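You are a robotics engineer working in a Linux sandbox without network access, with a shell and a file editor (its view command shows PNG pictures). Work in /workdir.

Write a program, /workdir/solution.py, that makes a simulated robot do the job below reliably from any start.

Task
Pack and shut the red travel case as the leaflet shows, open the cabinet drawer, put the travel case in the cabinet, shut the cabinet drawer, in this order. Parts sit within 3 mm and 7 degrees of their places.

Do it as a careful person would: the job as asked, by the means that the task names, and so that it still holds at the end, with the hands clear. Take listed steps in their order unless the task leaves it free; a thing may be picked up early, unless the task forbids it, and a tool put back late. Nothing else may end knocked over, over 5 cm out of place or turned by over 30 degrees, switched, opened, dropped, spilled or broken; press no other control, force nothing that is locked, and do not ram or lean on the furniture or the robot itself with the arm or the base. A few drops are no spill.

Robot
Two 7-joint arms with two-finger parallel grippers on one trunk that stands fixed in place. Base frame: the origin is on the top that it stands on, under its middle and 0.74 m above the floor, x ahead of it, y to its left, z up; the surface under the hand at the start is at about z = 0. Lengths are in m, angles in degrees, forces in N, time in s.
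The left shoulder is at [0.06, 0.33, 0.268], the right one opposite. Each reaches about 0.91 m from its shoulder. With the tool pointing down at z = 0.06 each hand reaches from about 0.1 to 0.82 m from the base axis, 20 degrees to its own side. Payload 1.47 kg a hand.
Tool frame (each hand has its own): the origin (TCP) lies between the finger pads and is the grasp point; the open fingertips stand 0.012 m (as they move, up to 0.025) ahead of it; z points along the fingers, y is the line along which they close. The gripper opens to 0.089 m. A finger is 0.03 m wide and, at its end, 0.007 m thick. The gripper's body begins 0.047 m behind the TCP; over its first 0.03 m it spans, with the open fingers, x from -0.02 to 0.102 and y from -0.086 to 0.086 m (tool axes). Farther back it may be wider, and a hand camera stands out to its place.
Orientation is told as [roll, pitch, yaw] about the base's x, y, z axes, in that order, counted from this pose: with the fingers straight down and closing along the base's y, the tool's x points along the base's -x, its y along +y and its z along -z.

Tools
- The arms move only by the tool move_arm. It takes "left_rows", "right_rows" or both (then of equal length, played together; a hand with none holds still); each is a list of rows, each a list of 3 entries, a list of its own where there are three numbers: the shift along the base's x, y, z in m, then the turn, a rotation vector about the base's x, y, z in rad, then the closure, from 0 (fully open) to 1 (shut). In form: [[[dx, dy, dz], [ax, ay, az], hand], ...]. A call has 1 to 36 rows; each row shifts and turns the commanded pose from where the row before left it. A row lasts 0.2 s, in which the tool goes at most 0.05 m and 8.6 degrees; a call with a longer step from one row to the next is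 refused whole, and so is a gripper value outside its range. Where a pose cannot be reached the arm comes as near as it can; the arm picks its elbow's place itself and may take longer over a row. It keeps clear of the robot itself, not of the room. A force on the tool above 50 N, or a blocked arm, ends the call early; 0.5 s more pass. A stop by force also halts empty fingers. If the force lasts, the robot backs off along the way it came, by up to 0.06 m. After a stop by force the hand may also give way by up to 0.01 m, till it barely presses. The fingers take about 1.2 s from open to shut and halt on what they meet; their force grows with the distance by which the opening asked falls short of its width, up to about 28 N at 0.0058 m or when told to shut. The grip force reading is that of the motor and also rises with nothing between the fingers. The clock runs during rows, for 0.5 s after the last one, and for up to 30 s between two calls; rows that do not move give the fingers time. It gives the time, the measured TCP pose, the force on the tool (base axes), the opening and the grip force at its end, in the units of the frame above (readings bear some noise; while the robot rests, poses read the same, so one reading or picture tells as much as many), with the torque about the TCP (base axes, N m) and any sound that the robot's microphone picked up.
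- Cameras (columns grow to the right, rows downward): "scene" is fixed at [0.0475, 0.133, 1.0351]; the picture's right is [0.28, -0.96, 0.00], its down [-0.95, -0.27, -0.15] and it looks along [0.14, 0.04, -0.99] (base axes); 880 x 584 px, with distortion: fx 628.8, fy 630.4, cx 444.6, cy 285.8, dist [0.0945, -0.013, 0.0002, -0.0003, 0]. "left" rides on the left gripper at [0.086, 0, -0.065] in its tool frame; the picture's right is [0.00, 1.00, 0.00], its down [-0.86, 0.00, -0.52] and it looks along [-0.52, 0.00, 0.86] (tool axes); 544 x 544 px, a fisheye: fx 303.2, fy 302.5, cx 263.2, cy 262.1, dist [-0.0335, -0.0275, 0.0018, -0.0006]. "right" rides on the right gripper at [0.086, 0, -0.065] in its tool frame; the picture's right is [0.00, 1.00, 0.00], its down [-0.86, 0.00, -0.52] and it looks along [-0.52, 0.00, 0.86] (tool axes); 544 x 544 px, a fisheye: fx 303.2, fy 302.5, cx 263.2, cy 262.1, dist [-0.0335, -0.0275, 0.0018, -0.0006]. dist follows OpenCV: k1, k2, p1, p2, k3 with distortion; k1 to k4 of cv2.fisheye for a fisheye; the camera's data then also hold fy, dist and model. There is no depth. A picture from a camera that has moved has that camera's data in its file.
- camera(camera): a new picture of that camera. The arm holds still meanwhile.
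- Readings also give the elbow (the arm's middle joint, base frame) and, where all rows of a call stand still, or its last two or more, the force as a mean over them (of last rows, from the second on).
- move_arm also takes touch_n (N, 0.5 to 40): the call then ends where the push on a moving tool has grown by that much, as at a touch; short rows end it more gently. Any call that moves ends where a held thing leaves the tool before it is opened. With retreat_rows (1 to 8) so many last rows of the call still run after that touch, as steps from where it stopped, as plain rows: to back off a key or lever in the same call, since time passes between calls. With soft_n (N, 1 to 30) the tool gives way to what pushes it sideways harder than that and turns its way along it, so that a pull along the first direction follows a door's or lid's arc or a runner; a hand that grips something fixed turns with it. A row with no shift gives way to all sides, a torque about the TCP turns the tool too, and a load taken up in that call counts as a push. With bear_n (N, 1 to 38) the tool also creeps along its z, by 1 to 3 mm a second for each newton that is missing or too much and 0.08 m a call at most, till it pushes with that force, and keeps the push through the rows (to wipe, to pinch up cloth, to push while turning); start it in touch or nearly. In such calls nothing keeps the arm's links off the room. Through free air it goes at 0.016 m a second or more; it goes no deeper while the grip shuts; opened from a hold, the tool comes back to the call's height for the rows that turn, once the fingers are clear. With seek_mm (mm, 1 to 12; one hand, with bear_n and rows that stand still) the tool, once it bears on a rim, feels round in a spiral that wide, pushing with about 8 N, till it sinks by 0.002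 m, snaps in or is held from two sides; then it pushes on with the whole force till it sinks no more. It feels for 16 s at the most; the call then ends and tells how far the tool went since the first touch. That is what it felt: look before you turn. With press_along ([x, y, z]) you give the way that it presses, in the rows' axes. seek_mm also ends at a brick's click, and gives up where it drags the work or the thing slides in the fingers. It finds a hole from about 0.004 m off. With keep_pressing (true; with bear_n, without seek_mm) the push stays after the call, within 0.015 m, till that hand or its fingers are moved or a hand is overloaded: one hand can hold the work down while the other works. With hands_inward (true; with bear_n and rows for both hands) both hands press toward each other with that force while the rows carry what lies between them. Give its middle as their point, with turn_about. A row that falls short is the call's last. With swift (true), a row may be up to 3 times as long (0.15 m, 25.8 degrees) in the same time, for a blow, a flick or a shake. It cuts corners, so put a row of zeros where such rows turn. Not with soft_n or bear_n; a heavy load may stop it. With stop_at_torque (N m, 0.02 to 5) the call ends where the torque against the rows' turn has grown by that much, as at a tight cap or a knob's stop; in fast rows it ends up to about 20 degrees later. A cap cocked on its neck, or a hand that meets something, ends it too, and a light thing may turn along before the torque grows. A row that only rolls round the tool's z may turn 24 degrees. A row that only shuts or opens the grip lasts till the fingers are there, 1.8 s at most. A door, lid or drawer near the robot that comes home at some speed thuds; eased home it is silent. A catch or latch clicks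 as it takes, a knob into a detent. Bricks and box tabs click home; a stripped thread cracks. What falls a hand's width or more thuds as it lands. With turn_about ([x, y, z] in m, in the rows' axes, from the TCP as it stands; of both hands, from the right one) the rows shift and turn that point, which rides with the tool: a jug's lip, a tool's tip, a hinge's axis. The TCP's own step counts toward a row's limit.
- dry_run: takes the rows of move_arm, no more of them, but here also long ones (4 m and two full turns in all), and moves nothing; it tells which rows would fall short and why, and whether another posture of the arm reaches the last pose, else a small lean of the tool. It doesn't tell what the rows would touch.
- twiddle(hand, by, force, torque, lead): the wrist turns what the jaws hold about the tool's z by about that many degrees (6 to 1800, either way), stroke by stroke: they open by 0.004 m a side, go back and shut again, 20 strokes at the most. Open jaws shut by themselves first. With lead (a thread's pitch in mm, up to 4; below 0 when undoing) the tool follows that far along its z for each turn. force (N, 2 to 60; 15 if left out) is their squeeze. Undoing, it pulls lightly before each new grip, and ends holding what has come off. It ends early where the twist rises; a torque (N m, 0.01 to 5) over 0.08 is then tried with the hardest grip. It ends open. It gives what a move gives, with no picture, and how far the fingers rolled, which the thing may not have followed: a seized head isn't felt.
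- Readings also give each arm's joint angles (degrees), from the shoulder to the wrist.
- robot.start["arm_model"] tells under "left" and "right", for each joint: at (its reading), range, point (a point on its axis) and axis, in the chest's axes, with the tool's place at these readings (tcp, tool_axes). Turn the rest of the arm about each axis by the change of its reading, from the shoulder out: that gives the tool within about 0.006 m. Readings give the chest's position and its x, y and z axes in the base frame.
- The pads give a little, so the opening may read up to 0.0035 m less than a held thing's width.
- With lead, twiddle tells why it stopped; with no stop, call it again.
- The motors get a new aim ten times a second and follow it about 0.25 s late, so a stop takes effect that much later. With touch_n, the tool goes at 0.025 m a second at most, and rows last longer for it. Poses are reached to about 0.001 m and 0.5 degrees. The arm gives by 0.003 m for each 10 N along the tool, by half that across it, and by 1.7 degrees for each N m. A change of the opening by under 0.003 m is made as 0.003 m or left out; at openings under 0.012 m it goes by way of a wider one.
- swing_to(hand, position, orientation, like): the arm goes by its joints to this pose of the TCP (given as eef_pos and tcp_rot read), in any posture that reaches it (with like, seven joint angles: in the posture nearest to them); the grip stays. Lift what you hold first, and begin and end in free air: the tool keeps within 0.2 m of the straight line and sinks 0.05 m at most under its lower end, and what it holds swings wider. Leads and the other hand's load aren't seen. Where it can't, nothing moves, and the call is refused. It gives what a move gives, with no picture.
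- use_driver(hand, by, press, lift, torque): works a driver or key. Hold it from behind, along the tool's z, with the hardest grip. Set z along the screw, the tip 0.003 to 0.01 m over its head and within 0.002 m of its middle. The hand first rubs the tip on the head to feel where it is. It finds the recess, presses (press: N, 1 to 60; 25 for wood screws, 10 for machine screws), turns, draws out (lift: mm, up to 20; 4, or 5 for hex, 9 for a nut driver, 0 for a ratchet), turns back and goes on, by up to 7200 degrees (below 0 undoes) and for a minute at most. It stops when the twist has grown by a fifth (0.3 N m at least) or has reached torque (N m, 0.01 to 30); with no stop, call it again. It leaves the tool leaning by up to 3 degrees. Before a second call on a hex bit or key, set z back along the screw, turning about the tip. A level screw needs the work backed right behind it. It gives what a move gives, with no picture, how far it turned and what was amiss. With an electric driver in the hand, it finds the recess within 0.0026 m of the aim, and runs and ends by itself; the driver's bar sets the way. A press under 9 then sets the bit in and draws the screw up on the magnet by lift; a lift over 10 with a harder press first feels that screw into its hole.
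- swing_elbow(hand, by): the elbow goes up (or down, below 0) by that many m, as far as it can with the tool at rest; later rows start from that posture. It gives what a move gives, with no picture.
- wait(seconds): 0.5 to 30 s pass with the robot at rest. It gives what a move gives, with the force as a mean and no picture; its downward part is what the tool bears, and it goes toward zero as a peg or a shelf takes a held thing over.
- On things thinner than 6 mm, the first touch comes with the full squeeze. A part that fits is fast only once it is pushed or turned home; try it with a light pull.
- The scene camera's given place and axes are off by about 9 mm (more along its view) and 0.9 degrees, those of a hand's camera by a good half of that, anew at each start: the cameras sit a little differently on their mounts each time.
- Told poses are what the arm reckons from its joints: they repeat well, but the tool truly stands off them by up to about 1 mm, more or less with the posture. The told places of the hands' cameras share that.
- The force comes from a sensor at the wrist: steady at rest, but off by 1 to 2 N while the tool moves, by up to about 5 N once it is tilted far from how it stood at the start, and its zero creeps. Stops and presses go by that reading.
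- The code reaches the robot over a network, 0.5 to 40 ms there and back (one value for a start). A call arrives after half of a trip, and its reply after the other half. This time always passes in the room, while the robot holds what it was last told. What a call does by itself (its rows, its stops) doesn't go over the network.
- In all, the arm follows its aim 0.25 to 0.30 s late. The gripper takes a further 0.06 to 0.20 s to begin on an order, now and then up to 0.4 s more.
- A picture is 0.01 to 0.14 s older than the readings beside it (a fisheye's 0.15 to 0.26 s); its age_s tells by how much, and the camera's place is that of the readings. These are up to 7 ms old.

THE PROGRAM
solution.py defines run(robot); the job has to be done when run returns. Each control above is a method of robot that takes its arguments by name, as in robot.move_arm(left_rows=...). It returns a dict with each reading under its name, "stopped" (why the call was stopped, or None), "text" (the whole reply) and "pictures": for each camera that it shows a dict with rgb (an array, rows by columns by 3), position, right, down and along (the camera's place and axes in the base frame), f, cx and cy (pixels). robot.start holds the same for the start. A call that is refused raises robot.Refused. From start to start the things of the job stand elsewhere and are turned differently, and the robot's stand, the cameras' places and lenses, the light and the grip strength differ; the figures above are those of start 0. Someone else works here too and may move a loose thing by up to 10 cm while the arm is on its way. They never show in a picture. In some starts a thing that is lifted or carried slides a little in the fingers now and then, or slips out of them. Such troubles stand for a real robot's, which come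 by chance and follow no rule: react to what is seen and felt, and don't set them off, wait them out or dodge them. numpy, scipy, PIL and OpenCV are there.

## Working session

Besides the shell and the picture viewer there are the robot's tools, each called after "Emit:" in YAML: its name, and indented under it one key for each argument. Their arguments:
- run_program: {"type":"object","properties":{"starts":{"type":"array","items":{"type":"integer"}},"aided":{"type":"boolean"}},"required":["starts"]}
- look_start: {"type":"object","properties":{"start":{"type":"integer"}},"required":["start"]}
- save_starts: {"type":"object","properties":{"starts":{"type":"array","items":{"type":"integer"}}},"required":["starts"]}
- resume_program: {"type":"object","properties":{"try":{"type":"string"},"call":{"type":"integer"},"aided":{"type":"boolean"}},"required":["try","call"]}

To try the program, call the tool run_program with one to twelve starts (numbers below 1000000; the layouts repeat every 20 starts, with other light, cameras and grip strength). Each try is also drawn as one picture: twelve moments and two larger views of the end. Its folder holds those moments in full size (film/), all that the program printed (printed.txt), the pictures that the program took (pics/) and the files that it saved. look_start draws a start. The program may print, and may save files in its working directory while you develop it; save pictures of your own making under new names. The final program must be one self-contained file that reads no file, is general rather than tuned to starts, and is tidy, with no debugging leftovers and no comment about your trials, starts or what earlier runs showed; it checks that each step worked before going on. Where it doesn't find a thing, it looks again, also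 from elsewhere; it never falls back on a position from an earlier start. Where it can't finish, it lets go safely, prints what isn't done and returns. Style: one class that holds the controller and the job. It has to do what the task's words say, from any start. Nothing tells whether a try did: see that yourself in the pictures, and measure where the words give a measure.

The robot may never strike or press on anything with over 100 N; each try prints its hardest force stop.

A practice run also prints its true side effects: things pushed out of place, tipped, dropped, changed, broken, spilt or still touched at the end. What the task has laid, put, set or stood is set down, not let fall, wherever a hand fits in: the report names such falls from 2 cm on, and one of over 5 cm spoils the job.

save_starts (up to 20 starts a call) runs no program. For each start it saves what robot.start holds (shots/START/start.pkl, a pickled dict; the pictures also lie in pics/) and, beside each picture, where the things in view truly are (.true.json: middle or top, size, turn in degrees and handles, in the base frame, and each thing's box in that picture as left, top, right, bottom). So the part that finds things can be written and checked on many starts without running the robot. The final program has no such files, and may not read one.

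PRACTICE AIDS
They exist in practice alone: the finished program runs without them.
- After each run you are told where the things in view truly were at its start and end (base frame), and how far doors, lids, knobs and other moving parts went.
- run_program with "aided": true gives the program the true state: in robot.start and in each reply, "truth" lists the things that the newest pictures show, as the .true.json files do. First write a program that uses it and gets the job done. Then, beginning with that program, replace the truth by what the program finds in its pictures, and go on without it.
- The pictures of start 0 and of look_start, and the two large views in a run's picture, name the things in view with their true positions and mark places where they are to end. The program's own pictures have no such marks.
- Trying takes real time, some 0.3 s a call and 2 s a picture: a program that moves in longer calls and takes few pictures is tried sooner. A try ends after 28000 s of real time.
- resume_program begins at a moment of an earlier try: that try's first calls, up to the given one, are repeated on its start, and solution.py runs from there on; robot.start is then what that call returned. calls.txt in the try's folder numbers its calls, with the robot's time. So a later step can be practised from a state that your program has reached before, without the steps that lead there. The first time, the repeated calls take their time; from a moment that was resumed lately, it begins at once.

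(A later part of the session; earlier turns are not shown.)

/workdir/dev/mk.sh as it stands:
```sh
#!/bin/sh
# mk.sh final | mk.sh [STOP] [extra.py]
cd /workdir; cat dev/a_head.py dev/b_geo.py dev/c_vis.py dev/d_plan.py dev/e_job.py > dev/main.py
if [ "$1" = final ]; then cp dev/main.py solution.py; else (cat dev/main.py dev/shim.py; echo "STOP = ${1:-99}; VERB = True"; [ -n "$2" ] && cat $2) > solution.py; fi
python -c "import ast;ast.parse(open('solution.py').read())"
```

```bash
cd /workdir && dev/mk.sh final && wc -l solution.py && sed -n 1,520p solution.py
```

```text
1817 solution.py
"""Pack the manicure set, shut its travel case and put the case away in the cabinet drawer.

Lengths are in mm and angles in degrees. A place is (x, y, yaw) on the table. A pose is
(x, y, z, yaw, pitch, roll) of a TCP: with all angles zero the fingers point down and the hand's
camera is on the side of the robot; a positive pitch raises the camera.
"""
from collections import namedtuple
from contextlib import contextmanager, suppress
from functools import partial
from itertools import product

import cv2
import numpy as np
from scipy.ndimage import gaussian_filter1d, map_coordinates
from scipy.optimize import least_squares
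from scipy.spatial.transform import Rotation

Setback = RuntimeError

# ---------------------------------------------------------------------------------- the robot

SHOULDER = {'left': np.array([60., 330, 268]), 'right': np.array([60., -330, 268])}
OTHER = {'left': 'right', 'right': 'left'}
SIDE = {'left': 1, 'right': -1}
PARK = {'left': np.array([245., 680, 210, -118, 0, 0]), 'right': np.array([210., -610, 300, 118, 0, 0])}
LOOKOUTS = [('right', 300, -170), ('left', 300, 250), ('right', 330, -400), ('left', 330, 470),
            ('right', 240, -60), ('left', 240, 100)]
COLUMNS = [(60, 330, 62), (60, -330, 62), (10, 0, 55)]  # x, y, radius
HAND_BALLS = np.array([[0, 0, 8, 17], [0, 42, -66, 30], [0, -42, -66, 30], [50, 0, -62, 24], [86, 0, -65, 21],
                       [0, 0, -120, 42], [0, 0, -180, 46], [0, 0, -247, 50]], float)  # x, y, z, radius
CAMERA = np.array([86., 0, -65])
SIGHT = np.array([-.309, 0, .951])  # the line of sight through the picture's free part
FULL_GAP = 88.8
FINGER = 7.  # thickness at the tip
PINCH = 20.5  # how far ahead of the TCP a tool is taken over from the other hand

# --------------------------------------------------------------------------------- the things

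# The case's frame lies on the middle of its hinge, with y toward the lid. As the leaflet shows,
# each tool ends centred under the loop of its lane with its tip toward -x, the lid's tools first.
LOOP_X, LOOP_MOUTH = -22., -16.5
LID_FLOOR, BASE_FLOOR, RIM, HINGE, SHUT_HEIGHT = 6.7, 5., 13.4, 13.7, 27.5
HALF = 29.  # from the hinge to the middle of the shut case
RAIL_TOP = 18.
DRAWER_TRAVEL, DRAWER_FLOOR = 135., 23.5
BODY_PITCHES = (0, 12, 25)  # of a grip across the shut case

# lane: y in the case; berth: y on the rest; profile: (x, half width) from the tip to the rear;
# grip and heel: x and height at which the fingertips hold and push the tool; feed: depth in the
# loop, first and last pitch and skew with which it is laid, so that the fingers clear the walls.
Tool = namedtuple('Tool', 'name lane floor berth length width height profile grip heel feed')
TOOLS = [
    Tool('cuticle pusher', 45.3, LID_FLOOR, -48, 80, 6, 4,
         [(-39.5, 1.2), (-34.5, 2.7), (-22.5, 1.2), (-16.5, 3), (24.5, 3), (27.5, 1.2), (34.5, 2), (40.5, .3)],
         (30, -.8), (24, 1.3), (19, -7, -2, -4.5)),
    Tool('ear pick', 28.8, LID_FLOOR, 48, 74, 5, 4,
         [(-37, .8), (-32, 2), (-29, .9), (-15, .9), (-9, 2.5), (36, 2.5), (37, 1.5)],
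         (37.5, -1.8), (37, .5), (21, -7, -2.5, 0)),
    Tool('nail file', 12.3, LID_FLOOR, -16, 80, 9, 4,
         [(-40, .3), (-32, 3), (-25, 4), (-10, 4.4), (35, 4.6), (40, 2)],
         (41, -1), (39.5, .5), (20, -7.5, -2.5, 5)),
    Tool('fingernail clipper', -12.3, BASE_FLOOR, -80, 52, 10, 7,
         [(-26, 1.5), (-20, 3.2), (-10, 4.6), (0, 5), (26, 5)],
         (30, 2.7), (26, .8), (5, -10, -10, 0)),
    Tool('toenail clipper', -45.3, BASE_FLOOR, 16, 62, 12, 7,
         [(-31, 2), (-23, 4), (-12, 5.5), (0, 6), (31, 6)],
         (35, 2.7), (31, .8), (5, -8, -8, 0)),
    Tool('tweezers', -28.8, BASE_FLOOR, 80, 78, 8, 5,
         [(-38, 1.8), (-29, 3.3), (-19, 4.1), (16, 4.1), (40, 1.3)],
         (22, -.6), (39, .5), (14, -6, -2, 0)),
]

# Boxes for keeping clear of things: half length along x, lowest y, highest y, top.
SOLIDS = {'case': [(70, -57, 57, 15)], 'shut case': [(70, -29, 29, 28)], 'rest': [(40, -100, 100, 25)],
          'cabinet': [(129, -94, 94, 92)], 'drawer': [(108, -89, 60, 63), (121, -89, -72, 77), (11, -118, -89, 55)]}


def rectangle(x0, x1, y0, y1):
    return np.array([[x0, y0], [x1, y0], [x1, y1], [x0, y1]], float)


def outline(corners, low, high, facing=1):
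    """Stations (x, y, normal x, normal y, low z, high z) on the sides of a polygon."""
    stations = []
    for a, b in zip(corners, np.roll(corners, -1, 0)):
        length = np.linalg.norm(b - a)
        x, y = (b - a) / length
        stations += [[*(a + s * np.array([x, y])), facing * y, -facing * x, low, high]
                     for s in np.linspace(9, length - 9, 20 if length > 100 else 12)]
    return np.array(stations)


def leaflet_strip(up, columns, half, weight):
    """A level strip of the leaflet's leaning face, that far up from its lower edge."""
    y = .47 * up - 96.5
    return Layer('pink', .88 * up, [rectangle(x - half, x + half, y - 5, y + 5) for x in columns], weight, 0)


# How things look from above: the cell of the finest search and layers of colour. A layer with a
# rim also asks that its colour ends at its polygons.
Layer = namedtuple('Layer', 'colour height polygons weight rim')
HALVES = [rectangle(-67.4, 67.4, 3.15, 54.2), rectangle(-67.4, 67.4, -54.2, -3.15)]
CABINET_TOP = rectangle(-126, 126, -91.5, 91.5)
PATTERNS = {
    'case': (1, [Layer('red', 11, HALVES, 1, 10), Layer('black', 10, [rectangle(-27, -17, -52, 52)], .3, 0)]),
    'shut case': (1, [Layer('red', 22, [rectangle(-69, 69, -27.5, 27.5)], 1, 10)]),
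    'rest': (1, [Layer('brown', 6, [rectangle(-40, 40, -100, 100)], 1, 10),
                 Layer('blue', 22, [rectangle(-36, 36, 77, 83)], .3, 0)]),
    **dict.fromkeys(('cabinet', 'shut cabinet'), (2, [Layer('orange', 92, [CABINET_TOP], 1, 25)])),
    'drawer': (.5, [Layer('warm', 73, [rectangle(-110, 110, 0, 6)], 1, 0),
                    Layer('warm', 73, [rectangle(-110, 110, -6, 0)], -1, 0)]),
    'knob': (.5, [Layer('golden', 44, [rectangle(-11, 11, -6, 6)], 1, 4)]),
    'leaflet': (2, [leaflet_strip(up, (-133, 0, 133), 45, .25) for up in (48, 95, 172, 205)]
                + [leaflet_strip(up, (0,), 200, -.3) for up in (8, 137)]
                + [leaflet_strip(up, (-200, -67, 67, 200), 8, -.3) for up in (72, 190)]),
}
PATTERNS.update({tool.name: (.4, [Layer('blue' if tool.name == 'tweezers' else 'light', .7 * tool.height, [
    np.array(tool.profile + [(x, -y) for x, y in tool.profile[::-1]], float)], 1, 2)]) for tool in TOOLS})

SPREADS = {'cabinet': 80, 'leaflet': 60}  # how far these may be turned from facing the robot

# Sharp edges for exact fits: the colour that ends at them, and their stations. A drawer that is
# nearly shut would pass for the cabinet's front edge, so the back edge serves then.
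EDGES = {'case': ('green', np.vstack([outline(half, 11.7, RIM, -1) for half in HALVES])),
         'cabinet': ('orange', np.array([s for s in outline(CABINET_TOP, 86, 92) if s[1] < 30])),
         'shut cabinet': ('orange', np.array([s for s in outline(CABINET_TOP + [0, -1], 86, 92) if s[1] > -90]))}


# ----------------------------------------------------------------------------------- geometry

def at(place, x=0., y=0., z=0., yaw=0., pitch=0., roll=0.):
    """Poses given in the frame of a place, in the base frame. All arguments broadcast."""
    place = np.asarray(place, float)
    cos, sin = np.cos(np.radians(place[..., 2])), np.sin(np.radians(place[..., 2]))
    return np.stack(np.broadcast_arrays(place[..., 0] + cos * x - sin * y, place[..., 1] + sin * x + cos * y,
                                        z, place[..., 2] + yaw, pitch, roll), -1)


def shifted(place, x=0., y=0., yaw=0.):
    return at(place, x, y, 0., yaw)[..., [0, 1, 3]]


def local(place, points):
    """x and y of points in the frame of a place."""
    cos, sin = np.cos(np.radians(place[..., 2])), np.sin(np.radians(place[..., 2]))
    x, y = points[..., 0] - place[..., 0], points[..., 1] - place[..., 1]
    return cos * x + sin * y, cos * y - sin * x


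def axes(pose):
    turn = Rotation.from_euler('ZYX', pose[..., 3:].reshape(-1, 3), degrees=True)
    return (turn.as_matrix() * [-1, 1, -1]).reshape(pose.shape[:-1] + (3, 3))


def by(pose, point):
    """The pose that brings this point of the tool frame to where `pose` has the TCP."""
    return np.concatenate([pose[..., :3] - axes(pose) @ np.asarray(point, float), pose[..., 3:]], -1)


def raised(pose, height):
    return pose + np.multiply.outer(height, [0, 0, 1, 0, 0, 0])


def wrap(angle):
    return (angle + 180) % 360 - 180


def remoteness(places, place):
    """How far places are from one, a degree counting as much as a millimetre."""
    return np.linalg.norm(places[..., :2] - place[:2], axis=-1) + abs(wrap(places[..., 2] - place[2]))


def ramp(value, zero, one):
    return np.clip((value - zero) / (one - zero), 0, 1)


def dot(a, b):
    return (a * b).sum(-1)


def unit(vector):
    return vector / (np.linalg.norm(vector, axis=-1, keepdims=True) + 1e-9)


def grid(*values):
    """All combinations of the values, one array for each argument."""
    return np.array(list(product(*values)), float).T


def fingertip(gap):
    """How far the fingertips stand ahead of the TCP."""
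    return 25.2 - (gap - 18) ** 2 / 390


def footprint(name, place):
    """Points on the table around a thing."""
    half, y0, y1, _ = SOLIDS[name][0]
    x, y = grid(np.linspace(-half, half, 4), np.linspace(y0, y1, 4))
    return at(np.asarray(place)[..., None, :], x, y)[..., :3]


def distance(points, name, place):
    """From points to a thing; below zero inside it."""
    x, y = local(place, points)
    z = points[..., 2] + 0 * x
    if name == 'leaflet':
        return np.max([abs(x) - 210, z - 265, .47 * z - .88 * (y + 97)], 0)
    sides = np.array([[abs(x) - half, np.maximum(y0 - y, y - y1), z - top] for half, y0, y1, top in SOLIDS[name]])
    return (np.linalg.norm(np.maximum(sides, 0), axis=1) + np.minimum(sides.max(1), 0)).min(0)


def clearance(points, things, columns=COLUMNS):
    """From points to the nearest of these things and the robot's columns."""
    shoulder = 15 * ramp(points[..., 2], 110, 150)
    return np.min([np.hypot(points[..., 0] - x, points[..., 1] - y) - radius - shoulder for x, y, radius in columns]
                  + [distance(points, name, place) for name, place in things.items()], 0, initial=1e3)


def relief(case, rest):
    """What a dropped tool can come to lie on, as boxes (place, x0, x1, y0, y1, low, high)."""
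    return ([(case, -70, 70, -57, 0, 0, BASE_FLOOR), (case, -70, 70, 0, 57, 0, LID_FLOOR)]
            + [(case, x - 2, x + 2, -56, 56, 0, RIM) for x in (-68.5, 68.5)]
            + [(case, -69, 69, y - half, y + half, 0, RIM) for y, half in ((-55.5, 2), (0, 3), (55.5, 2))]
            + [(rest, -40, 40, -100, 100, 0, 6)]
            + [(rest, x - 3, x + 3, -100, 100, 0, RAIL_TOP) for x in (-17.5, 17.5)])


def ground(points, boxes):
    """The height of what lies under points."""
    heights = []
    for place, x0, x1, y0, y1, _, high in boxes:
        x, y = local(place, points)
        heights.append(high * ((x0 < x) & (x < x1) & (y0 < y) & (y < y1)))
    return np.max(heights, 0)


def settled(places, length, boxes):
    """The height of the middle and the rise per mm of rods (x, y, yaw, point of balance) that lie on boxes."""
    x, balance = np.linspace(2, length / 2, 11), places[:, 3:]
    before, behind = (ground(at(places[:, None], np.clip(balance + side * x, -length / 2, length / 2)), boxes)
                      for side in (-1, 1))
    rise = (behind[:, None] - before[..., None]) / (x + x[:, None])
    height = (before[..., None] + rise * x[:, None]).reshape(len(places), -1)
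    rise = rise.reshape(height.shape)[np.arange(len(places)), height.argmax(1)]
    return height.max(1) - rise * balance[:, 0], rise


def hand_balls(pose, load=()):
    """Centres and radii of balls that cover a hand and the points that it holds (tool frame)."""
    balls = np.array([*HAND_BALLS, *([*point, 0] for point in load)])
    return pose[..., None, :3] + np.einsum('...ij,kj->...ki', axes(pose), balls[:, :3]), balls[:, 3]


def hand_clearance(pose, things, load=(), columns=()):
    """From a hand to the nearest thing or column."""
    centres, radii = hand_balls(pose, load)
    return (clearance(centres, things, columns) - radii).min(-1)


def hands_apart(poses, other):
    (centres, radii), (others, _) = hand_balls(poses), hand_balls(other)
    return (np.linalg.norm(centres[..., None, :] - others, axis=-1) - radii[:, None] - radii).min((-1, -2))


def posture(hand, pose):
    """With the elbow up: the wrist from the shoulder, the wrist's bend, and the last joint's angle."""
    frame = axes(pose)
    ahead = frame[..., 2]
    flange = pose[..., :3] - 246.7 * ahead - SHOULDER[hand]
    forearm = flange * [1, 1, 0]
    for _ in range(5):
        outward = unit(forearm - dot(forearm, ahead)[..., None] * ahead)
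        wrist = flange - 76 * outward
        span = np.linalg.norm(wrist, axis=-1, keepdims=True)
        rise = np.arcsin(unit(wrist)[..., 2:]) + np.arccos(np.clip((span ** 2 - 34786) / (595.4 * span), -1, 1))
        elbow = 297.7 * (np.cos(rise) * unit(wrist * [1, 1, 0]) + np.sin(rise) * [0, 0, 1])
        forearm = unit(wrist - elbow) - [0, 0, .2]
    bend = np.arccos(np.clip(dot(unit(forearm), ahead), -1, 1))
    twist = np.arctan2(-dot(outward, frame[..., 1]), dot(outward, frame[..., 0]))
    return wrist, np.degrees(bend), np.degrees(twist)


def room(hand, pose, things, load=()):
    """The least margin of a pose to the arm's limits, to the rest of the robot and to things."""
    wrist, bend, twist = posture(hand, pose)
    span = np.linalg.norm(wrist, axis=-1)
    columns = COLUMNS + [(*SHOULDER[OTHER[hand]][:2], 77)]
    return np.min([span - 140, 635 - span, 2 * (bend - 10), 2 * (165 - bend), 2 * (172 - abs(twist)),
                   hand_clearance(pose, things, load, columns),
                   clearance(wrist + SHOULDER[hand], things, columns) - 52], 0)


def bearing(hand, points):
    return np.degrees(np.arctan2(points[..., 1] - SHOULDER[hand][1], points[..., 0] - SHOULDER[hand][0]))


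def winding(hand, pose):
    """A pose's angles with the yaw told from the shoulder, on the branch that the last joint takes."""
    twist = posture(hand, pose)[2]
    return np.r_[twist + wrap(bearing(hand, pose) - pose[3] - 180 - twist), pose[4:]]


def routes(hand, start, goal):
    """Ways that rise from one pose, go level and sink to another, with their costs: dearer if they
    go higher or lower than the higher end, are bowed, or turn first or last instead of on the way."""
    first, last = winding(hand, start), winding(hand, goal)
    way = goal[:2] - start[:2]
    steps = np.linspace(0, 1, int(max(np.linalg.norm(way) / 40, abs(last - first).max() / 7.5)) + 2)[:, None]
    timings = [(steps, steps, 0), (np.vstack([0 * steps, steps]), np.vstack([steps, 1 + 0 * steps]), 2),
               (np.vstack([steps, 1 + 0 * steps]), np.vstack([0 * steps, steps]), 2)]
    low, high = sorted((start[2], goal[2]))
    heights = np.r_[high + np.array([0, 15, 35, 70, 120, 190, 270]), np.arange(low, high - 30, 50)]
    for height, bow, (gone, turned, cost) in product(heights, (0, 100, -100), timings):
        points = start[:2] + gone * way + bow * np.sin(np.pi * gone) * unit(way[::-1] * [-1, 1])
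        angles = first + turned * (last - first)
        angles[:, 0] = bearing(hand, points) - angles[:, 0] - 180
        up, down = (raised(end, np.arange(45, height - end[2], 45)) for end in (start, goal))
        yield (np.vstack([up, np.c_[points, np.full(len(points), height), angles], down[::-1]]),
               cost + abs(height - high) / 40 + abs(bow) / 30)

# ------------------------------------------------------------------------------------- vision

def colours(rgb):
    """How much each pixel has of the colours of the things, balanced on the grey table."""
    image = cv2.GaussianBlur(rgb.astype(np.float32), (0, 0), .7) + 1
    darkest, brightest = image.min(2), image.max(2)
    grey = (darkest > .62 * brightest) & (darkest > 60)
    red, green, blue = np.moveaxis(image / (np.median(image[grey], 0) if grey.any() else 150), 2, 0)
    warm, yellow = np.log(red / green), np.log(green / blue)
    brass = ramp(yellow, .6, .9) * ramp(warm, .55, .4)
    return {'green': green,
            'warm': ramp(warm, .1, .25),
            'red': ramp(warm, .3, .6) * ramp(yellow, .35, .15),
            'pink': ramp(warm, .08, .3) * ramp(yellow, .35, .15),
            'orange': ramp(warm, .3, .55) * ramp(yellow, .12, .35),
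            'brass': brass,
            'golden': ramp(yellow - warm, .15, .4),
            'brown': ramp(warm + yellow, 0, .1) * ramp(warm, .6, .45) * ramp(green, .65, .5),
            'blue': ramp(yellow, -.15, -.35),
            'black': ramp(warm, .6, .3) * ramp(green, .55, .4),
            'lit': ramp(np.maximum(green, blue), .15, .3),
            'light': np.maximum(ramp(np.maximum(green, blue), .3, .55), brass)}


def make_view(picture, pose, gap, mount):
    """A hand's picture with its colours and the part of it that the gripper leaves free."""
    frame = Rotation.from_matrix([picture['right'], picture['down'], picture['along']]).as_matrix()
    view = {**picture, **colours(picture['rgb']), 'origin': 1000 * np.array(picture['position']),
            'frame': frame, 'mount': mount}
    rows, columns = np.indices(picture['rgb'].shape[:2])
    view['seen'] = np.float32((np.hypot(columns - picture['cx'], rows - picture['cy']) < 295) & (rows < 440))
    tip, inner = fingertip(gap) + 3, gap / 2 - 2 if gap > 15 else -2  # a narrow gap lies in deep shade
    section = [(inner, tip), (inner + 13, tip), (inner + 22, tip - 35), (85, -47), (inner, -47)]
    for side in (1, -1):
        finger = [[x, side * y, z] for x in (-17, 17) for y, z in section]
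        view['seen'] *= 1 - covered(view, pose[:3] + finger @ axes(pose).T)
    return view


def covered(view, corners):
    """The pixels that a body with these corners covers."""
    return cv2.fillConvexPoly(0 * view['seen'], cv2.convexHull(np.int32(project(view, corners))), 1)


def masked(view, keep):
    return {**view, 'seen': view['seen'] * keep}


def on_red(view):
    """A view in which whatever is neither the case's lining nor dark counts as a tool's colour."""
    return {**view, **dict.fromkeys(('light', 'blue'), view['lit'] * (1 - view['red']))}


def project(view, points):
    """Fisheye pixels of points; the view's mount corrects the camera's told place and axes."""
    turn = Rotation.from_rotvec(np.radians(view['mount'][3:])).as_matrix()
    x, y, z = np.moveaxis(((points - view['origin']) @ view['frame'].T - view['mount'][:3]) @ turn, -1, 0)
    radius = np.hypot(x, y) + 1e-9
    angle = np.minimum(np.arctan2(radius, z), 1.3)
    scale = angle * np.polyval([*view['dist'][::-1], 1], angle ** 2) / radius
    return np.stack([view['f'] * x * scale + view['cx'], view['fy'] * y * scale + view['cy']], -1)


def top_view(views, colour, points):
    """The mean colour at a grid of points, and which of them any view shows."""
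    total = count = 0
    for view in views:
        pixels = project(view, points).astype(np.float32)
        seen = cv2.remap(view['seen'], pixels, None, cv2.INTER_LINEAR)
        total = total + seen * cv2.remap(view[colour].astype(np.float32), pixels, None, cv2.INTER_LINEAR)
        count = count + seen
    return total / np.maximum(count, 1), np.minimum(count, 1)


def stencils(polygons, rim, cell, radius):
    """Weights over the inside of polygons and over a rim round them."""
    inside = np.zeros((8 * radius + 4,) * 2, np.uint8)
    cv2.fillPoly(inside, [np.int32(np.round(16 * (4 * (p / cell + radius) + 1.5))) for p in polygons], 1, shift=4)
    near = cv2.distanceTransform(1 - inside, cv2.DIST_L2, 5) <= 4 * rim / cell
    masks = [cv2.resize(np.float32(mask), None, fx=.25, fy=.25, interpolation=cv2.INTER_AREA)
             for mask in (inside, near & (inside == 0))]
    return [mask / max(mask.sum(), 1) for mask in masks]


def search(views, layers, centre, reach, yaws, cell, base):
    """The place on a grid round a centre at which the layers of a pattern fit best, and its score."""
    radius = int(max(np.linalg.norm(np.vstack(layer.polygons), axis=1).max() + layer.rim
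                     for layer in layers) / cell) + 2
    far_x, far_y = np.broadcast_to(np.int32(np.divide(reach, cell)), 2)
    y, x = cell * np.mgrid[-far_y - radius:far_y + radius + 1, -far_x - radius:far_x + radius + 1]
    parts = []
    for colour, height, polygons, weight, rim in layers:
        image, seen = top_view(views, colour, at(centre, x, y, base + height)[..., :3])
        if colour == 'light':  # a light tool can't be told from the bare table behind it
            telling = 1 - cv2.morphologyEx(image, cv2.MORPH_OPEN, np.ones((int(8 / cell) * 2 + 1,) * 2))
            image, seen = image * telling, seen * telling
        inside, around = stencils(polygons, rim, cell, radius)
        if rim:
            parts += [(2 * image - seen, weight * inside), (image, -weight * around)]
        else:
            parts += [(image, weight * inside)]
    scores = []
    for yaw in yaws:
        turn = cv2.getRotationMatrix2D((radius, radius), -float(yaw), 1)
        scores.append(sum(cv2.matchTemplate(image, cv2.warpAffine(weights, turn, weights.shape), cv2.TM_CCORR)
                          for image, weights in parts))
    k, row, column = np.unravel_index(np.argmax(scores), np.shape(scores))
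    return shifted(centre, cell * (column - far_x), cell * (row - far_y), yaws[k]), scores[k][row, column]


def match(views, name, centre, reach, spread, base=0.):
    """Where a thing is within a reach and a spread of yaw from a place, and how well it fits (up to 1)."""
    cell, layers = PATTERNS[name]
    place, _ = search(views, layers, centre, reach, np.arange(-spread, spread + 1, 5), 4 * cell, base)
    for _ in range(2):
        rough = place
        place, score = search(views, layers, rough, 6 * cell, np.arange(-5, 5.1, .5) if spread else [0], cell, base)
        if abs(np.array(local(rough, place))).max() < 5.5 * cell:
            break
    return place, score


def silhouette(view, stations, place):
    """Pixels and pixel normals of a thing's outline as the camera sees it."""
    x, y, nx, ny, low, high = stations.T
    foot, top, along, outside = project(view, np.array([
        at(place, x, y, low), at(place, x, y, high), at(place, x - ny, y + nx, high),
        at(place, x + nx, y + ny, high)])[..., :3])
    normals = unit((along - top)[:, ::-1] * [-1, 1])
    normals *= np.sign(dot(outside - top, normals))[:, None]
    return np.where((dot(foot - top, normals) > 0)[:, None], foot, top), normals


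def trace(view, name, place, span):
    """The edges that a view shows within a span of pixels from a thing's outline."""
    colour, stations = EDGES[name]
    pixels, normals = silhouette(view, stations, place)
    offsets = np.arange(-span, span + .1, .25)
    lines = (pixels[:, None] + offsets[:, None] * normals[:, None]).T[::-1]
    fall = -4 * gaussian_filter1d(map_coordinates(view[colour], lines, order=1), 2, axis=0, order=1)
    best = fall.argmax(0)
    clear = (map_coordinates(view['seen'], lines, order=1).min(0) > .9) & (fall.max(0) > .05)
    clear &= (best > 0) & (best < len(offsets) - 1)
    return stations[clear], (pixels + offsets[best, None] * normals)[clear], normals[clear]


def solve(views, traces, place, mount, freedom, scale):
    """The place and, as far as it is free, the camera's mount that fit traced edges; and the misfit."""
    def misfits(values):
        trial = mount + freedom * values[3:] * [5, 5, 5, .5, .5, .5]
        return np.concatenate([dot(silhouette({**view, 'mount': trial}, stations, place + values[:3])[0] - marks,
                                   normals) for view, (stations, marks, normals) in zip(views, traces)]
                              + [values * np.r_[.01, .01, .01, np.full(6, .3)]])

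    result = least_squares(misfits, np.zeros(9), loss='cauchy', f_scale=scale, max_nfev=10 * len(views))
    return (place + result.x[:3], mount + freedom * result.x[3:] * [5, 5, 5, .5, .5, .5],
            np.median(abs(result.fun)))


def fit(view, name, place, freedom=0):
    """Refine a place on a thing's edges. Gives it with the traced edges, or None if they don't fit."""
    mount = view['mount']
    for span in (12, 6, 3, 2):
        edges = trace({**view, 'mount': mount}, name, place, span)
        if len(edges[0]) < 20:
            return None
        place, mount, misfit = solve([view], [edges], place, mount, freedom, max(.5, span / 5))
    return (place, edges) if misfit < .8 else None


def portrait(view, tool, places):
    """The shades on a tool that lies on the rest, and how far its blue reaches if it is blue."""
    x, y = grid(np.arange(-tool.length / 2 - 2, tool.length / 2 + 6, .5), np.linspace(-.6, .6, 5))
    points = at(places[..., None, :], x, y * np.interp(x, *np.array(tool.profile).T), RAIL_TOP + 2)
    pixels = project(view, points[..., :3]).T[::-1]
    green, blue = (map_coordinates(view[colour], pixels, order=1).T for colour in ('green', 'blue'))
    return np.stack([np.log(green) * (abs(x) < tool.length / 2 - 3), blue], -1)


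def unlikeness(view, tool, place, first):
    """How much a tool differs from its first portrait, at the best small shift from a place."""
    places = shifted(place, *grid(np.arange(-3, 3.1, .25), np.arange(-.8, .9, .2), np.arange(-1, 1.1, .5)))
    return np.sqrt(((portrait(view, tool, places) - first) ** 2).sum(-1).mean(-1)).min()


def over_loop(view, case, tool, lie):
    """Whether a tool that lies so in the case is on top of its loop, which makes that lighter than its neighbours."""
    middle = np.clip(lie[1] + (LOOP_X - lie[0]) * np.tan(np.radians(lie[2])) - tool.lane, -4.5, 4.5) + tool.lane
    lanes = [middle] + [other.lane for other in TOOLS if other.floor == tool.floor]
    x, y = grid(LOOP_X + np.arange(-2.5, 3), (-1, 0, 1))
    points = at(case, x, np.add.outer(lanes, y), tool.floor + tool.height)[..., :3]
    own, *loops = top_view([view], 'light', points)[0].mean(1)
    return own - np.median(loops) > .35


def hidden(view, place, x0, x1, y0, y1, low, high):
    """The pixels that a box covers."""
    corners, mask = rectangle(x0, x1, y0, y1), 0 * view['seen']
    x, y = np.linspace(corners, np.roll(corners, -1, 0), 12).T.reshape(2, -1)
    for z in np.linspace(low, high, 4):
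```

```bash
cd /workdir && sed -n 520,960p solution.py
```

```text
    for z in np.linspace(low, high, 4):
        cv2.fillPoly(mask, [np.int32(project(view, at(place, x, y, z)[:, :3]).round())], 1)
    return mask


def oddities(view, case, rest, known):
    """A view in which 'light' is whatever belongs neither to the table, the case or the rest, nor
    to the known boxes. On the bare table, steel shows only by its edges."""
    board, inner = (hidden(view, rest, -x, x, -60 - x, 60 + x, 0, 6) for x in (43, 37))
    shell = hidden(view, case, -72, 72, -60, 60, 0, RIM)
    lining = sum(hidden(view, case, -65, 65, 5.5 * side, 52 * side, RIM, RIM) for side in (1, -1))
    free = view['seen'] * (1 - np.max([hidden(view, *box) for box in known], 0))
    table = free * (1 - board) * (1 - shell)
    image = np.log(view['rgb'] + 8.)
    detail = abs(cv2.GaussianBlur(image, (0, 0), 1.2) - cv2.GaussianBlur(image, (0, 0), 2.5)).max(2)
    grain = np.median(detail[table > 0])
    edges = np.float32(cv2.erode(table, np.ones((5, 5))) * ramp(detail, 2 * grain + .002, 3 * grain + .01))
    disc = partial(cv2.getStructuringElement, cv2.MORPH_ELLIPSE)
    light = table * cv2.erode(cv2.dilate(edges, disc((15, 15))), disc((21, 21)))
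    light += inner * np.maximum(view['brass'], view['light'] * (1 - view['brown'])) + lining * (1 - view['red'])
    return {**view, 'seen': free * np.minimum(table + inner + lining, 1), 'light': light}


def find_stray(views, tool, centre, reach, boxes, things):
    """The best fit of a tool to the oddities round a place, as (x, y, yaw, z, rise), and its score."""
    across, heights = np.arange(-reach - 45, reach + 46), np.arange(2, 33, 2)
    points = np.stack(np.meshgrid(centre[0] + across, centre[1] + across, heights, indexing='ij'), -1)
    evidence = 0
    for view in views:
        odd, seen = top_view([view], 'light', points.reshape(len(across), -1, 3))
        evidence += (odd - .3 * seen).reshape(points.shape[:3]) / len(views)
    evidence[clearance(points[..., 0, :], things) < 30] = -1
    x = np.linspace(-.47, .47, 16) * tool.length
    half, ends = np.interp(x, *np.array(tool.profile).T), tool.length / 2 + np.array([4, 8])
    inside = np.r_[x, x], np.r_[half, -half] / 2
    outside = np.r_[x, x, ends, ends, -ends, -ends], np.r_[half + 3, -half - 3, np.zeros(8)]

    def evidence_at(lies, x, y):
        samples = at(lies[:, None], x / np.hypot(1, lies[:, 4:]), y, lies[:, 3:4] + x * lies[:, 4:] + tool.height / 2)
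        return map_coordinates(evidence, ((samples[..., :3] - points[0, 0, 0]) / [1, 1, 2]).T, order=1, mode='nearest')

    chance = np.random.default_rng(0)
    odds = np.maximum(evidence.ravel(), 1e-3) ** 2
    places = np.c_[chance.choice(points.reshape(-1, 3), 20000, p=odds / odds.sum())[:, :2],
                   chance.uniform([centre[2] - 90, -10], [centre[2] + 90, 10], (20000, 2))]
    for spread in np.geomspace(4, .4, 7):
        lies = np.c_[places[:, :3], *settled(places, tool.length, boxes)]
        scores = evidence_at(lies, *inside).mean(0) - evidence_at(lies, *outside).clip(0).mean(0)
        best = places[np.argsort(-scores)[:100]]
        places = np.vstack([best, best.repeat(30, 0) + chance.normal(0, spread, (3000, 4))])
        places[:, 3] = np.clip(places[:, 3], -10, 10)
    return lies[scores.argmax()], scores.max()


# ----------------------------------------------------------------- where the hands have to go

def sighting(point, span, yaw, pitch):
    """Poses from which the camera sees a point at that distance."""
    return by(at([*point[:2], 0], 0, 0, point[2], yaw, pitch), CAMERA + span * SIGHT)


def hinge_grip(case, x, flip):
    return at(case, x, 0, 34, flip)


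def rest_grip(rest, end, flip):
    """Across the ends of the rails."""
    return at(rest, 0, 103 * end, 32, 90 + flip)


def withdrawal(pose, way):
    """From a grip back along the fingers, then up."""
    back = by(pose, [0, 0, way])
    return [back, raised(back, 35)]


def stray_grips(tool, lie, boxes):
    """Grips across a tool that lies anywhere, as (pose, x on the tool, gap, room between the tool and the
    nearer finger, how far above the tool's underside the fingertips have to stay for what lies beside it)."""
    sideways = (7, 0), (3.5, 0), (3.5, 2), (3.5, -2)
    for x, (slack, y), lean in product(np.linspace(-.3, .4, 8) * tool.length, sideways, (0, 15, -15)):
        gap, slope, under = tool.width + 2 * slack, -np.tan(np.radians(lean)), lie[3] + x * lie[4]
        along, across = grid(np.linspace(-16, 16, 17), np.linspace(-1, 1, 17) * (gap / 2 + FINGER + 1))
        z = max((ground(at(lie, x + along, y + across), boxes) - along * slope).max(), under - 3)
        above = z - under - 8 * abs(lie[4] - slope)
        for flip, pitch in ((0, lean), (180, -lean)):
            yield by(at(lie, x, y, z, flip, pitch), [0, 0, fingertip(gap)]), x, gap, slack - abs(y), above


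def spindle(hold, point):
    """For the other hand to take a held tool end on at a point of the holding hand's frame: a pose
    in front of the tool, the grip, and the grip after a quarter turn about the tool's length."""
    end_on = by(hold, np.negative(point)) - [0, 0, 0, 0, 90, 0]
    turn = Rotation.from_euler('ZYX', end_on[3:], degrees=True) * Rotation.from_euler('z', -90, degrees=True)
    poses = end_on, end_on, np.r_[end_on[:3], turn.as_euler('ZYX', degrees=True)]
    return np.array([by(pose, [0, 0, fingertip(0) + way]) for pose, way in zip(poses, (70, 0, 0))])


def holder(case, x, z):
    """With the fingertips over the case's front end, leaning away from it."""
    return by(at(case, x, 0, z, 0, -25), [0, 0, fingertip(58)])


def lid_grip(case, lifted, side):
    """With a corner of the fingertips on the lid's end wall, when the lid is lifted by that angle."""
    cos, sin = np.cos(np.radians(lifted)), np.sin(np.radians(lifted))
    pitch = side * (46 + 8 * side - lifted)
    return by(at(case, 68.7, 36 * cos + 5.2 * sin, HINGE + 36 * sin - 5.2 * cos, 90 * side, pitch),
              [-15 * side, 0, 25.2])


def lid_arcs(case, step):
    """For either way round of the hand: a nearly upright pose over the lid, a leaning one, the grips
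    that raise the lid, and two poses that leave it."""
    arcs = [[lid_grip(case, lifted, side) for lifted in range(0, 103, step)] for side in (1, -1)]
    return np.array([[raised(grips[0], 80) * [1, 1, 1, 1, .3, 1], raised(grips[0], 40), *grips,
                      *withdrawal(grips[-1], 18)] for grips in arcs])


def astride(case, ajar, flip):
    """The pose and gap with a finger on either side of the edge of a lid that is ajar by that angle."""
    cos, sin = np.cos(np.radians(ajar)), np.sin(np.radians(ajar))
    gap = (10 * cos + HINGE) / sin + 4
    return at(case, 35, gap / 2 - 57 * cos - 1, HINGE + 57 * sin - 10 + fingertip(gap), flip), gap


def body_grip(shut, base, flip, pitch):
    """Across the shut case, down over the walls of its lower half."""
    return by(at(shut, 0, 0, base + 8.5, flip, pitch), [0, 0, fingertip(56)])


def drawer_grips():
    """Grips in the drawer's frame, as (pose, gap before, width, least opening of the drawer)."""
    knob = [(by(at([0, 0, 0], 0, -118, 44, 90 * side, -side * lean, roll), [0, 0, 12]), 45, 22, 0)
            for side, lean, roll in product((1, -1), (10, 25), (0, 20, -20, 35, -35))]
    panel = [(by(at([0, 0, 0], x, -83.5, 64, flip, pitch), [0, 0, 25]), 30, 12, 50)
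             for x, flip, pitch in product((0, 70, -70), (0, 180), (0, 25))]
    return knob + panel


def packing_room(case, things):
    """The least margin of both hands' work at the open case. The case creeps toward the holding
    hand as it is packed, so that hand needs more."""
    hold = holder(case, -72, 13)
    work = [('left', hold), ('right', at(case, 41, 0, 75))]
    work += [('right', at(case, x, y, 32, yaw)) for y in (-40, 40) for x, yaw in ((45, 0), (55, -90), (12, -90))]
    return np.min([room(hand, pose, things) for hand, pose in work]
                  + [np.linalg.norm(posture('left', hold)[0], axis=-1) - 165,
                     hand_clearance(by(hold, [0, 0, 45]), things) - 10,
                     clearance(footprint('case', case), things).min(-1)], 0)


def arc_room(hand, arcs, things):
    """The margin along a lid's arcs, in which the wrist must not get in front of the other arm."""
    wrists = posture(hand, arcs)[0] + SHOULDER[hand]
    return np.minimum(room(hand, arcs, things), (wrists[..., 0] + SIDE[hand] * wrists[..., 1]) / 2).min(1)


def lid_room(hand, case, things):
    """The margin of a hand that raises and lowers the lid."""
    lowering = [room(hand, astride(case, 30, flip)[0], things) for flip in (0, 180)]
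    return np.minimum(arc_room(hand, lid_arcs(case, 17), things).max(0), np.max(lowering, 0))


def drawer_strokes(cabinet, out, goal, things):
    """Ways to slide the drawer toward a goal as (hand, poses, gap, width, how far out at the end),
    first those that get farthest and have most room."""
    stops, strokes = np.linspace(out, goal, 12), []
    for hand, (grip, gap, width, least) in product(SIDE, drawer_grips()):
        poses = at(shifted(cabinet, 0, -stops), *grip)
        margins = np.minimum(room(hand, poses, things), room(hand, withdrawal(poses, 45)[1], things))
        margins = np.minimum.accumulate(np.minimum(margins, np.where(stops < least, -1, 30)))
        most = (margins > 0).sum()
        for count in range(most, 1, -3):
            worth = count + margins[count - 1] / 20 - abs(grip[5]) / 100
            strokes.append((-worth, (hand, poses[:count], gap, width, stops[count - 1])))
    return [stroke for _, stroke in sorted(strokes, key=lambda entry: entry[0])]


def drawer_room(cabinet):
    """From the feet of the robot's columns to the drawer, at each mm of its way out."""
    drawers = shifted(cabinet[..., None, :], 0, -1 - np.arange(DRAWER_TRAVEL))
    return np.min([distance(np.array([x, y, 0]), 'drawer', drawers) - radius - 16 for x, y, radius in COLUMNS], 0)


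def drawer_limit(cabinet):
    return np.cumprod(drawer_room(cabinet) > 0).sum()


def nudged(cabinet, aside, back):
    """Where the cabinet gets to when its knob is pushed so far."""
    return shifted(cabinet, .58 * aside, back, .27 * aside)


def berth_in_drawer(cabinet, out):
    """The place for the shut case at which a hand fits between the drawer's front and the cabinet."""
    return shifted(cabinet, 0, -163 + (DRAWER_TRAVEL - out) / 2)


def body_room(hand, shut, base, things):
    """The margin of the best grip across the shut case."""
    return np.max([room(hand, body_grip(shut, base, flip, pitch), things)
                   for flip, pitch in product((0, 180), BODY_PITCHES)], 0)


def picking_room(rest, things):
    return np.min([room('right', at(rest, 35, y, z), things) for y in (-80, 0, 80) for z in (43, 90)], 0)


def sweep(start, goal):
    """Places along a straight slide, in the last but one axis."""
    return start + np.linspace(0, 1, 7)[:, None] * (goal - start)[..., None, :]


def spots(yaws):
    return grid(range(150, 451, 20), range(-260, 261, 20), yaws).T


class Job:
    """The controller of the two arms and the steps of the job."""

    def __init__(self, robot):
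        self.robot = robot
        self.readings = robot.start
        self.aim = {hand: self.pose(hand) for hand in SIDE}
        self.opening = {hand: self.gap(hand) for hand in SIDE}
        self.mount = {hand: np.zeros(6) for hand in SIDE}
        self.load = {hand: [] for hand in SIDE}  # points of what a hand holds, in its tool frame
        self.level = 0.  # the table's height as the right arm tells it
        self.things = {}  # the places of all that stands on the table
        self.homes = {}  # where things stood that had to be moved aside
        self.laid = set()  # the tools that lie in their lanes
        self.portraits = {}  # how the tools first looked on the rest
        self.lost = []  # places at which something left a hand
        self.tried = []  # places of the case at which the work on it has been taken up in vain
        self.balked = []  # hands that could not bring the case to a place
        self.setbacks = 0  # in the present step
        self.chance = np.random.default_rng(0)

    # ------------------------------------------------------------------------------ controller

    def pose(self, hand):
        return np.r_[1000 * np.array(self.readings[hand + '_eef_pos']), self.readings[hand + '_tcp_rot'][::-1]]

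    def gap(self, hand):
        return 1000 * self.readings[hand + '_finger_gap']

    def bulk(self, hand):
        """The outer corners of the fingertips and the points of what they hold, in the tool frame."""
        half, tip = self.opening[hand] / 2 + FINGER, fingertip(self.opening[hand])
        return [*product((15, -15), (half, -half), [tip]), *self.load[hand]]

    def rows(self, hand, poses, pace, turn_pace):
        rows, last = [], self.aim[hand]
        closure = float(np.clip(1 - self.opening[hand] / FULL_GAP, 0, 1))
        for pose in poses:
            shift, turn = pose[:3] - last[:3], Rotation.from_matrix(axes(pose) @ axes(last).T).as_rotvec()
            count = int(max(np.linalg.norm(shift) / pace, np.degrees(np.linalg.norm(turn)) / turn_pace)) + 1
            rows += [[(shift / count / 1000).tolist(), (turn / count).tolist(), closure]] * count
            last = pose
        return rows

    def move(self, hand, poses, pace=45., touch=None):
        """Go through poses at so many mm a row. With touch, stop at that force and tell whether it came."""
        poses = np.atleast_2d(poses)
        rows = self.rows(hand, poses, pace, min(pace, 8.3))
        self.aim[hand] = poses[-1]
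        for first in range(0, len(rows), 36):
            limits = {'touch_n': touch} if touch else {}
            reply = self.readings = self.robot.move_arm(**{hand + '_rows': rows[first:first + 36]}, **limits)
            if reply['stopped'] or 'short by' in reply['text']:
                self.aim[hand] = self.pose(hand)
                if touch and 'as much as was asked' in str(reply['stopped']):
                    return True
                if 'left the tool' in str(reply['stopped']) and len(self.load[hand]):
                    self.lose(hand)
                raise Setback(f"the {hand} arm stopped: {reply['stopped'] or 'out of reach'}")
        return False

    def trim(self, hand, tolerance=.3):
        """Take out what the tool still stands off its aim."""
        goal, pose = self.aim[hand], self.pose(hand)
        if np.linalg.norm(goal[:3] - pose[:3]) > tolerance:
            self.aim[hand] = pose
            self.move(hand, goal)

    def shove(self, hand, pose):
        """Go level to a pose against friction, making up for what the arm gives, and ease off there."""
        for _ in range(3):
            self.move(hand, self.aim[hand] + (pose - self.pose(hand)) * [1, 1, 0, 0, 0, 0], 2)
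        self.move(hand, np.r_[self.pose(hand)[:2], self.aim[hand][2:]], 3)

    def fingers(self, hand, gap):
        if gap != self.opening[hand]:
            self.opening[hand] = gap
            self.move(hand, self.aim[hand])
        return self.gap(hand)

    def reaches(self, hand, poses):
        poses = poses[np.unique(np.linspace(0, len(poses) - 1, 36).round().astype(int))]
        return 'short' not in self.robot.dry_run(**{hand + '_rows': self.rows(hand, poses, np.inf, np.inf)})['text']

    def swing(self, hand, pose, joints, twist=0.):
        """Go to a pose by the joints, with that twist in the upper arm and the last four joints near these."""
        azimuth = bearing(hand, posture(hand, pose)[0] + SHOULDER[hand])
        self.readings = self.robot.swing_to(hand=hand, like=[-SIDE[hand] * azimuth - twist, 0, twist, *joints],
                                            position=(pose[:3] / 1000).tolist(), orientation=pose[:2:-1].tolist())
        self.aim[hand] = self.pose(hand)

    def swing_up(self, hand, x, y):
        """Rise above all things, and swing to look down from there with the arm in a plain posture."""
        with suppress(Setback):
            self.move(hand, raised(self.aim[hand], max(330 - self.aim[hand][2], 0)))
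        pose = np.array([x, y, 330., 180, 15, 0])
        self.swing(hand, pose, [110, 0, 80, -SIDE[hand] * bearing(hand, pose)])

    def untwist(self, hand):
        """Undo the twist that the upper arm gathers as it moves, which would narrow its reach.
        The hand strays meanwhile, so it first rises, the higher the more twist there is."""
        joints, pose = self.readings[hand + '_joint angles'], self.aim[hand]
        if abs(joints[2]) > 45 and not len(self.load[hand]):
            free = max(hand_clearance(pose, self.things, self.bulk(hand)), 20)
            rise = max(60 - free, min(4 * abs(joints[2]) - 130, 300) - pose[2], 0)
            with suppress(Setback, self.robot.Refused):
                self.move(hand, raised(pose, rise))
                self.swing(hand, self.aim[hand], joints[3:])

    def route(self, hand, goal, then=()):
        """A way to a pose over the top of things, or None unless that and the poses to follow are in reach."""
        ways, other, bulk = [], self.aim[OTHER[hand]], self.bulk(hand)
        worst = max(22, 18 - room(hand, self.aim[hand], self.things, bulk))
        for way, cost in routes(hand, self.aim[hand], goal):
            apart = hands_apart(way, other) - min(hands_apart(self.aim[hand], other) - 8, 25)
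            lack = np.maximum(10 - np.minimum(room(hand, way, self.things, bulk), apart), 0)
            cruise = way[way[:, 2] == way[:, 2].max()]
            if lack.max() < worst and hand_clearance(cruise, self.things, bulk).min() > 1:
                ways.append((cost + lack.max() + lack.mean() + self.crowding(hand, cruise).max(), way))
        ways = [way for _, way in sorted(ways, key=lambda entry: entry[0])[:5]]
        low = [self.kept_low(hand, way) for way in ways[:3]]
        ways = ([*way, goal] for way in (low + ways if len(self.load[hand]) else ways + low))
        return next((way for way in ways if self.reaches(hand, np.array([*way, *then]))), None)

    def crowding(self, hand, poses):
        """How much poses lack of a wide berth round the tall things, whose corners may jut in between them."""
        return np.maximum(28 - hand_clearance(poses, self.obstacles('case', 'shut case', 'rest'), self.bulk(hand)), 0)

    def kept_low(self, hand, way):
        """A way that rises only where it has to."""
        low = raised(way, np.minimum(self.aim[hand][2] - way[:, 2], 0))
        count = np.cumprod((room(hand, low, self.things, self.bulk(hand)) > 4) & (self.crowding(hand, low) < 8)).sum()
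        return [*low[:count], *way[count - 1:]] if count else way

    def travel(self, hand, goal, then=(), pace=45.):
        """Go to a pose if there is a route, and tell whether there was."""
        way = self.route(hand, goal, then)
        if way:
            self.move(hand, way, pace)
            self.trim(hand, 1.2)
        return bool(way)

    def luck(self, margins):
        """After setbacks, chance has a growing say among options that have room, so that tries differ."""
        return self.chance.uniform(0, 2 * max(self.setbacks - 1, 0), margins.shape) * (margins > 5)

    def approach(self, hand, plans, but=(), cost=0., pace=45.):
        """Of several plans (option, step, pose), go to the start of the best one and give its index."""
        self.untwist(hand)
        plans = np.array(plans, ndmin=3)
        turn = np.array([abs(winding(hand, plan[0]) - winding(hand, self.aim[hand])).max() for plan in plans])
        margins = np.minimum(room(hand, plans, self.obstacles(*but)).min(1),
                             hand_clearance(plans[:, 0], self.obstacles(*but), self.bulk(hand)[:4], COLUMNS))
        order = np.argsort(cost + turn / 30 - np.minimum(margins, 15) - self.luck(margins))
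        for index in order[margins[order] > -12][:6]:
            if self.travel(hand, plans[index, 0], plans[index, 1:], pace):
                return index
        raise Setback(f'the {hand} arm finds no way there')

    def obstacles(self, *but):
        return {name: place for name, place in self.things.items() if name not in but}

    def park(self, hand):
        if np.linalg.norm(self.aim[hand][:3] - PARK[hand][:3]) > 20:
            self.approach(hand, PARK[hand])

    def make_way(self, hand):
        """Park the other arm for a hand's work at the drawer. If that is near the left shoulder,
        turn the shoulder ahead, which takes its housing out of the right hand's way."""
        self.park(OTHER[hand])
        free = distance(SHOULDER['left'] * [1, 1, 0], 'drawer', shifted(self.things['cabinet'], 0, -DRAWER_TRAVEL))
        if hand == 'right' and free < 110 and self.readings['left_joint angles'][0] < -20:
            self.swing('left', PARK['left'], [116, -10, 80, 8], -35)

    def touch_down(self, hand, pose):
        """Feel for a surface that the tool should meet at this pose; give the height at the touch."""
        if self.move(hand, raised(pose, 4), 5, touch=2) or not self.move(hand, raised(pose, -5), 1, touch=1.5):
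            raise Setback('a surface is not where it seems')
        return self.pose(hand)[2]

    def grasp(self, hand, pose, gap, width, play=5.):
        """Come down on a thing with the fingers at that gap, and close them on its width."""
        self.fingers(hand, gap)
        if self.move(hand, pose, 5, touch=3) and np.linalg.norm(self.aim[hand][:3] - pose[:3]) > play:
            raise Setback('the fingers met something on the way down')
        if not max(width - 4, .8) < self.fingers(hand, 0) < width + 2.5:
            self.release(hand, gap)
            raise Setback('the grip missed')

    def release(self, hand, gap, rise=40):
        self.load[hand] = []
        self.fingers(hand, gap)
        self.move(hand, raised(self.aim[hand], np.array([12, rise])), 12)

    def take_along(self, hand, name):
        """Count a thing to the hand that has grasped it, no longer to the table."""
        points = footprint(name, self.things[name])
        self.load[hand] = (points - self.aim[hand][:3]) @ axes(self.aim[hand])
        return self.things.pop(name)

    def lose(self, hand):
        self.load[hand] = []
        self.lost.append(by(self.aim[hand], [-30, 0, -20])[[0, 1, 3]])

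    def let_go(self):
        """Draw the hands back, an empty one first, and set down what is held where it is."""
        for hand in sorted(SIDE, key=lambda hand: len(self.load[hand])):
            self.aim[hand] = self.pose(hand)
            if len(self.load[hand]):
                self.move(hand, raised(self.aim[hand], 27 - self.aim[hand][2]), 4, touch=3)
                self.lose(hand)
            if self.aim[hand][2] < 200:
                self.fingers(hand, self.opening[hand] or self.gap(hand) + 8)
                self.back_off(hand)

    def back_off(self, hand):
        """Draw a hand back along its fingers and up. If the arm can't, take the roomiest steps that it can."""
        try:
            self.move(hand, withdrawal(self.aim[hand], 45), 12)
        except Setback:
            x, y, rise, lean = grid((0, 35, -35), (0, 35, -35), (10, 40), (1, .7))
            for _ in range(3):
                now = self.aim[hand]
```

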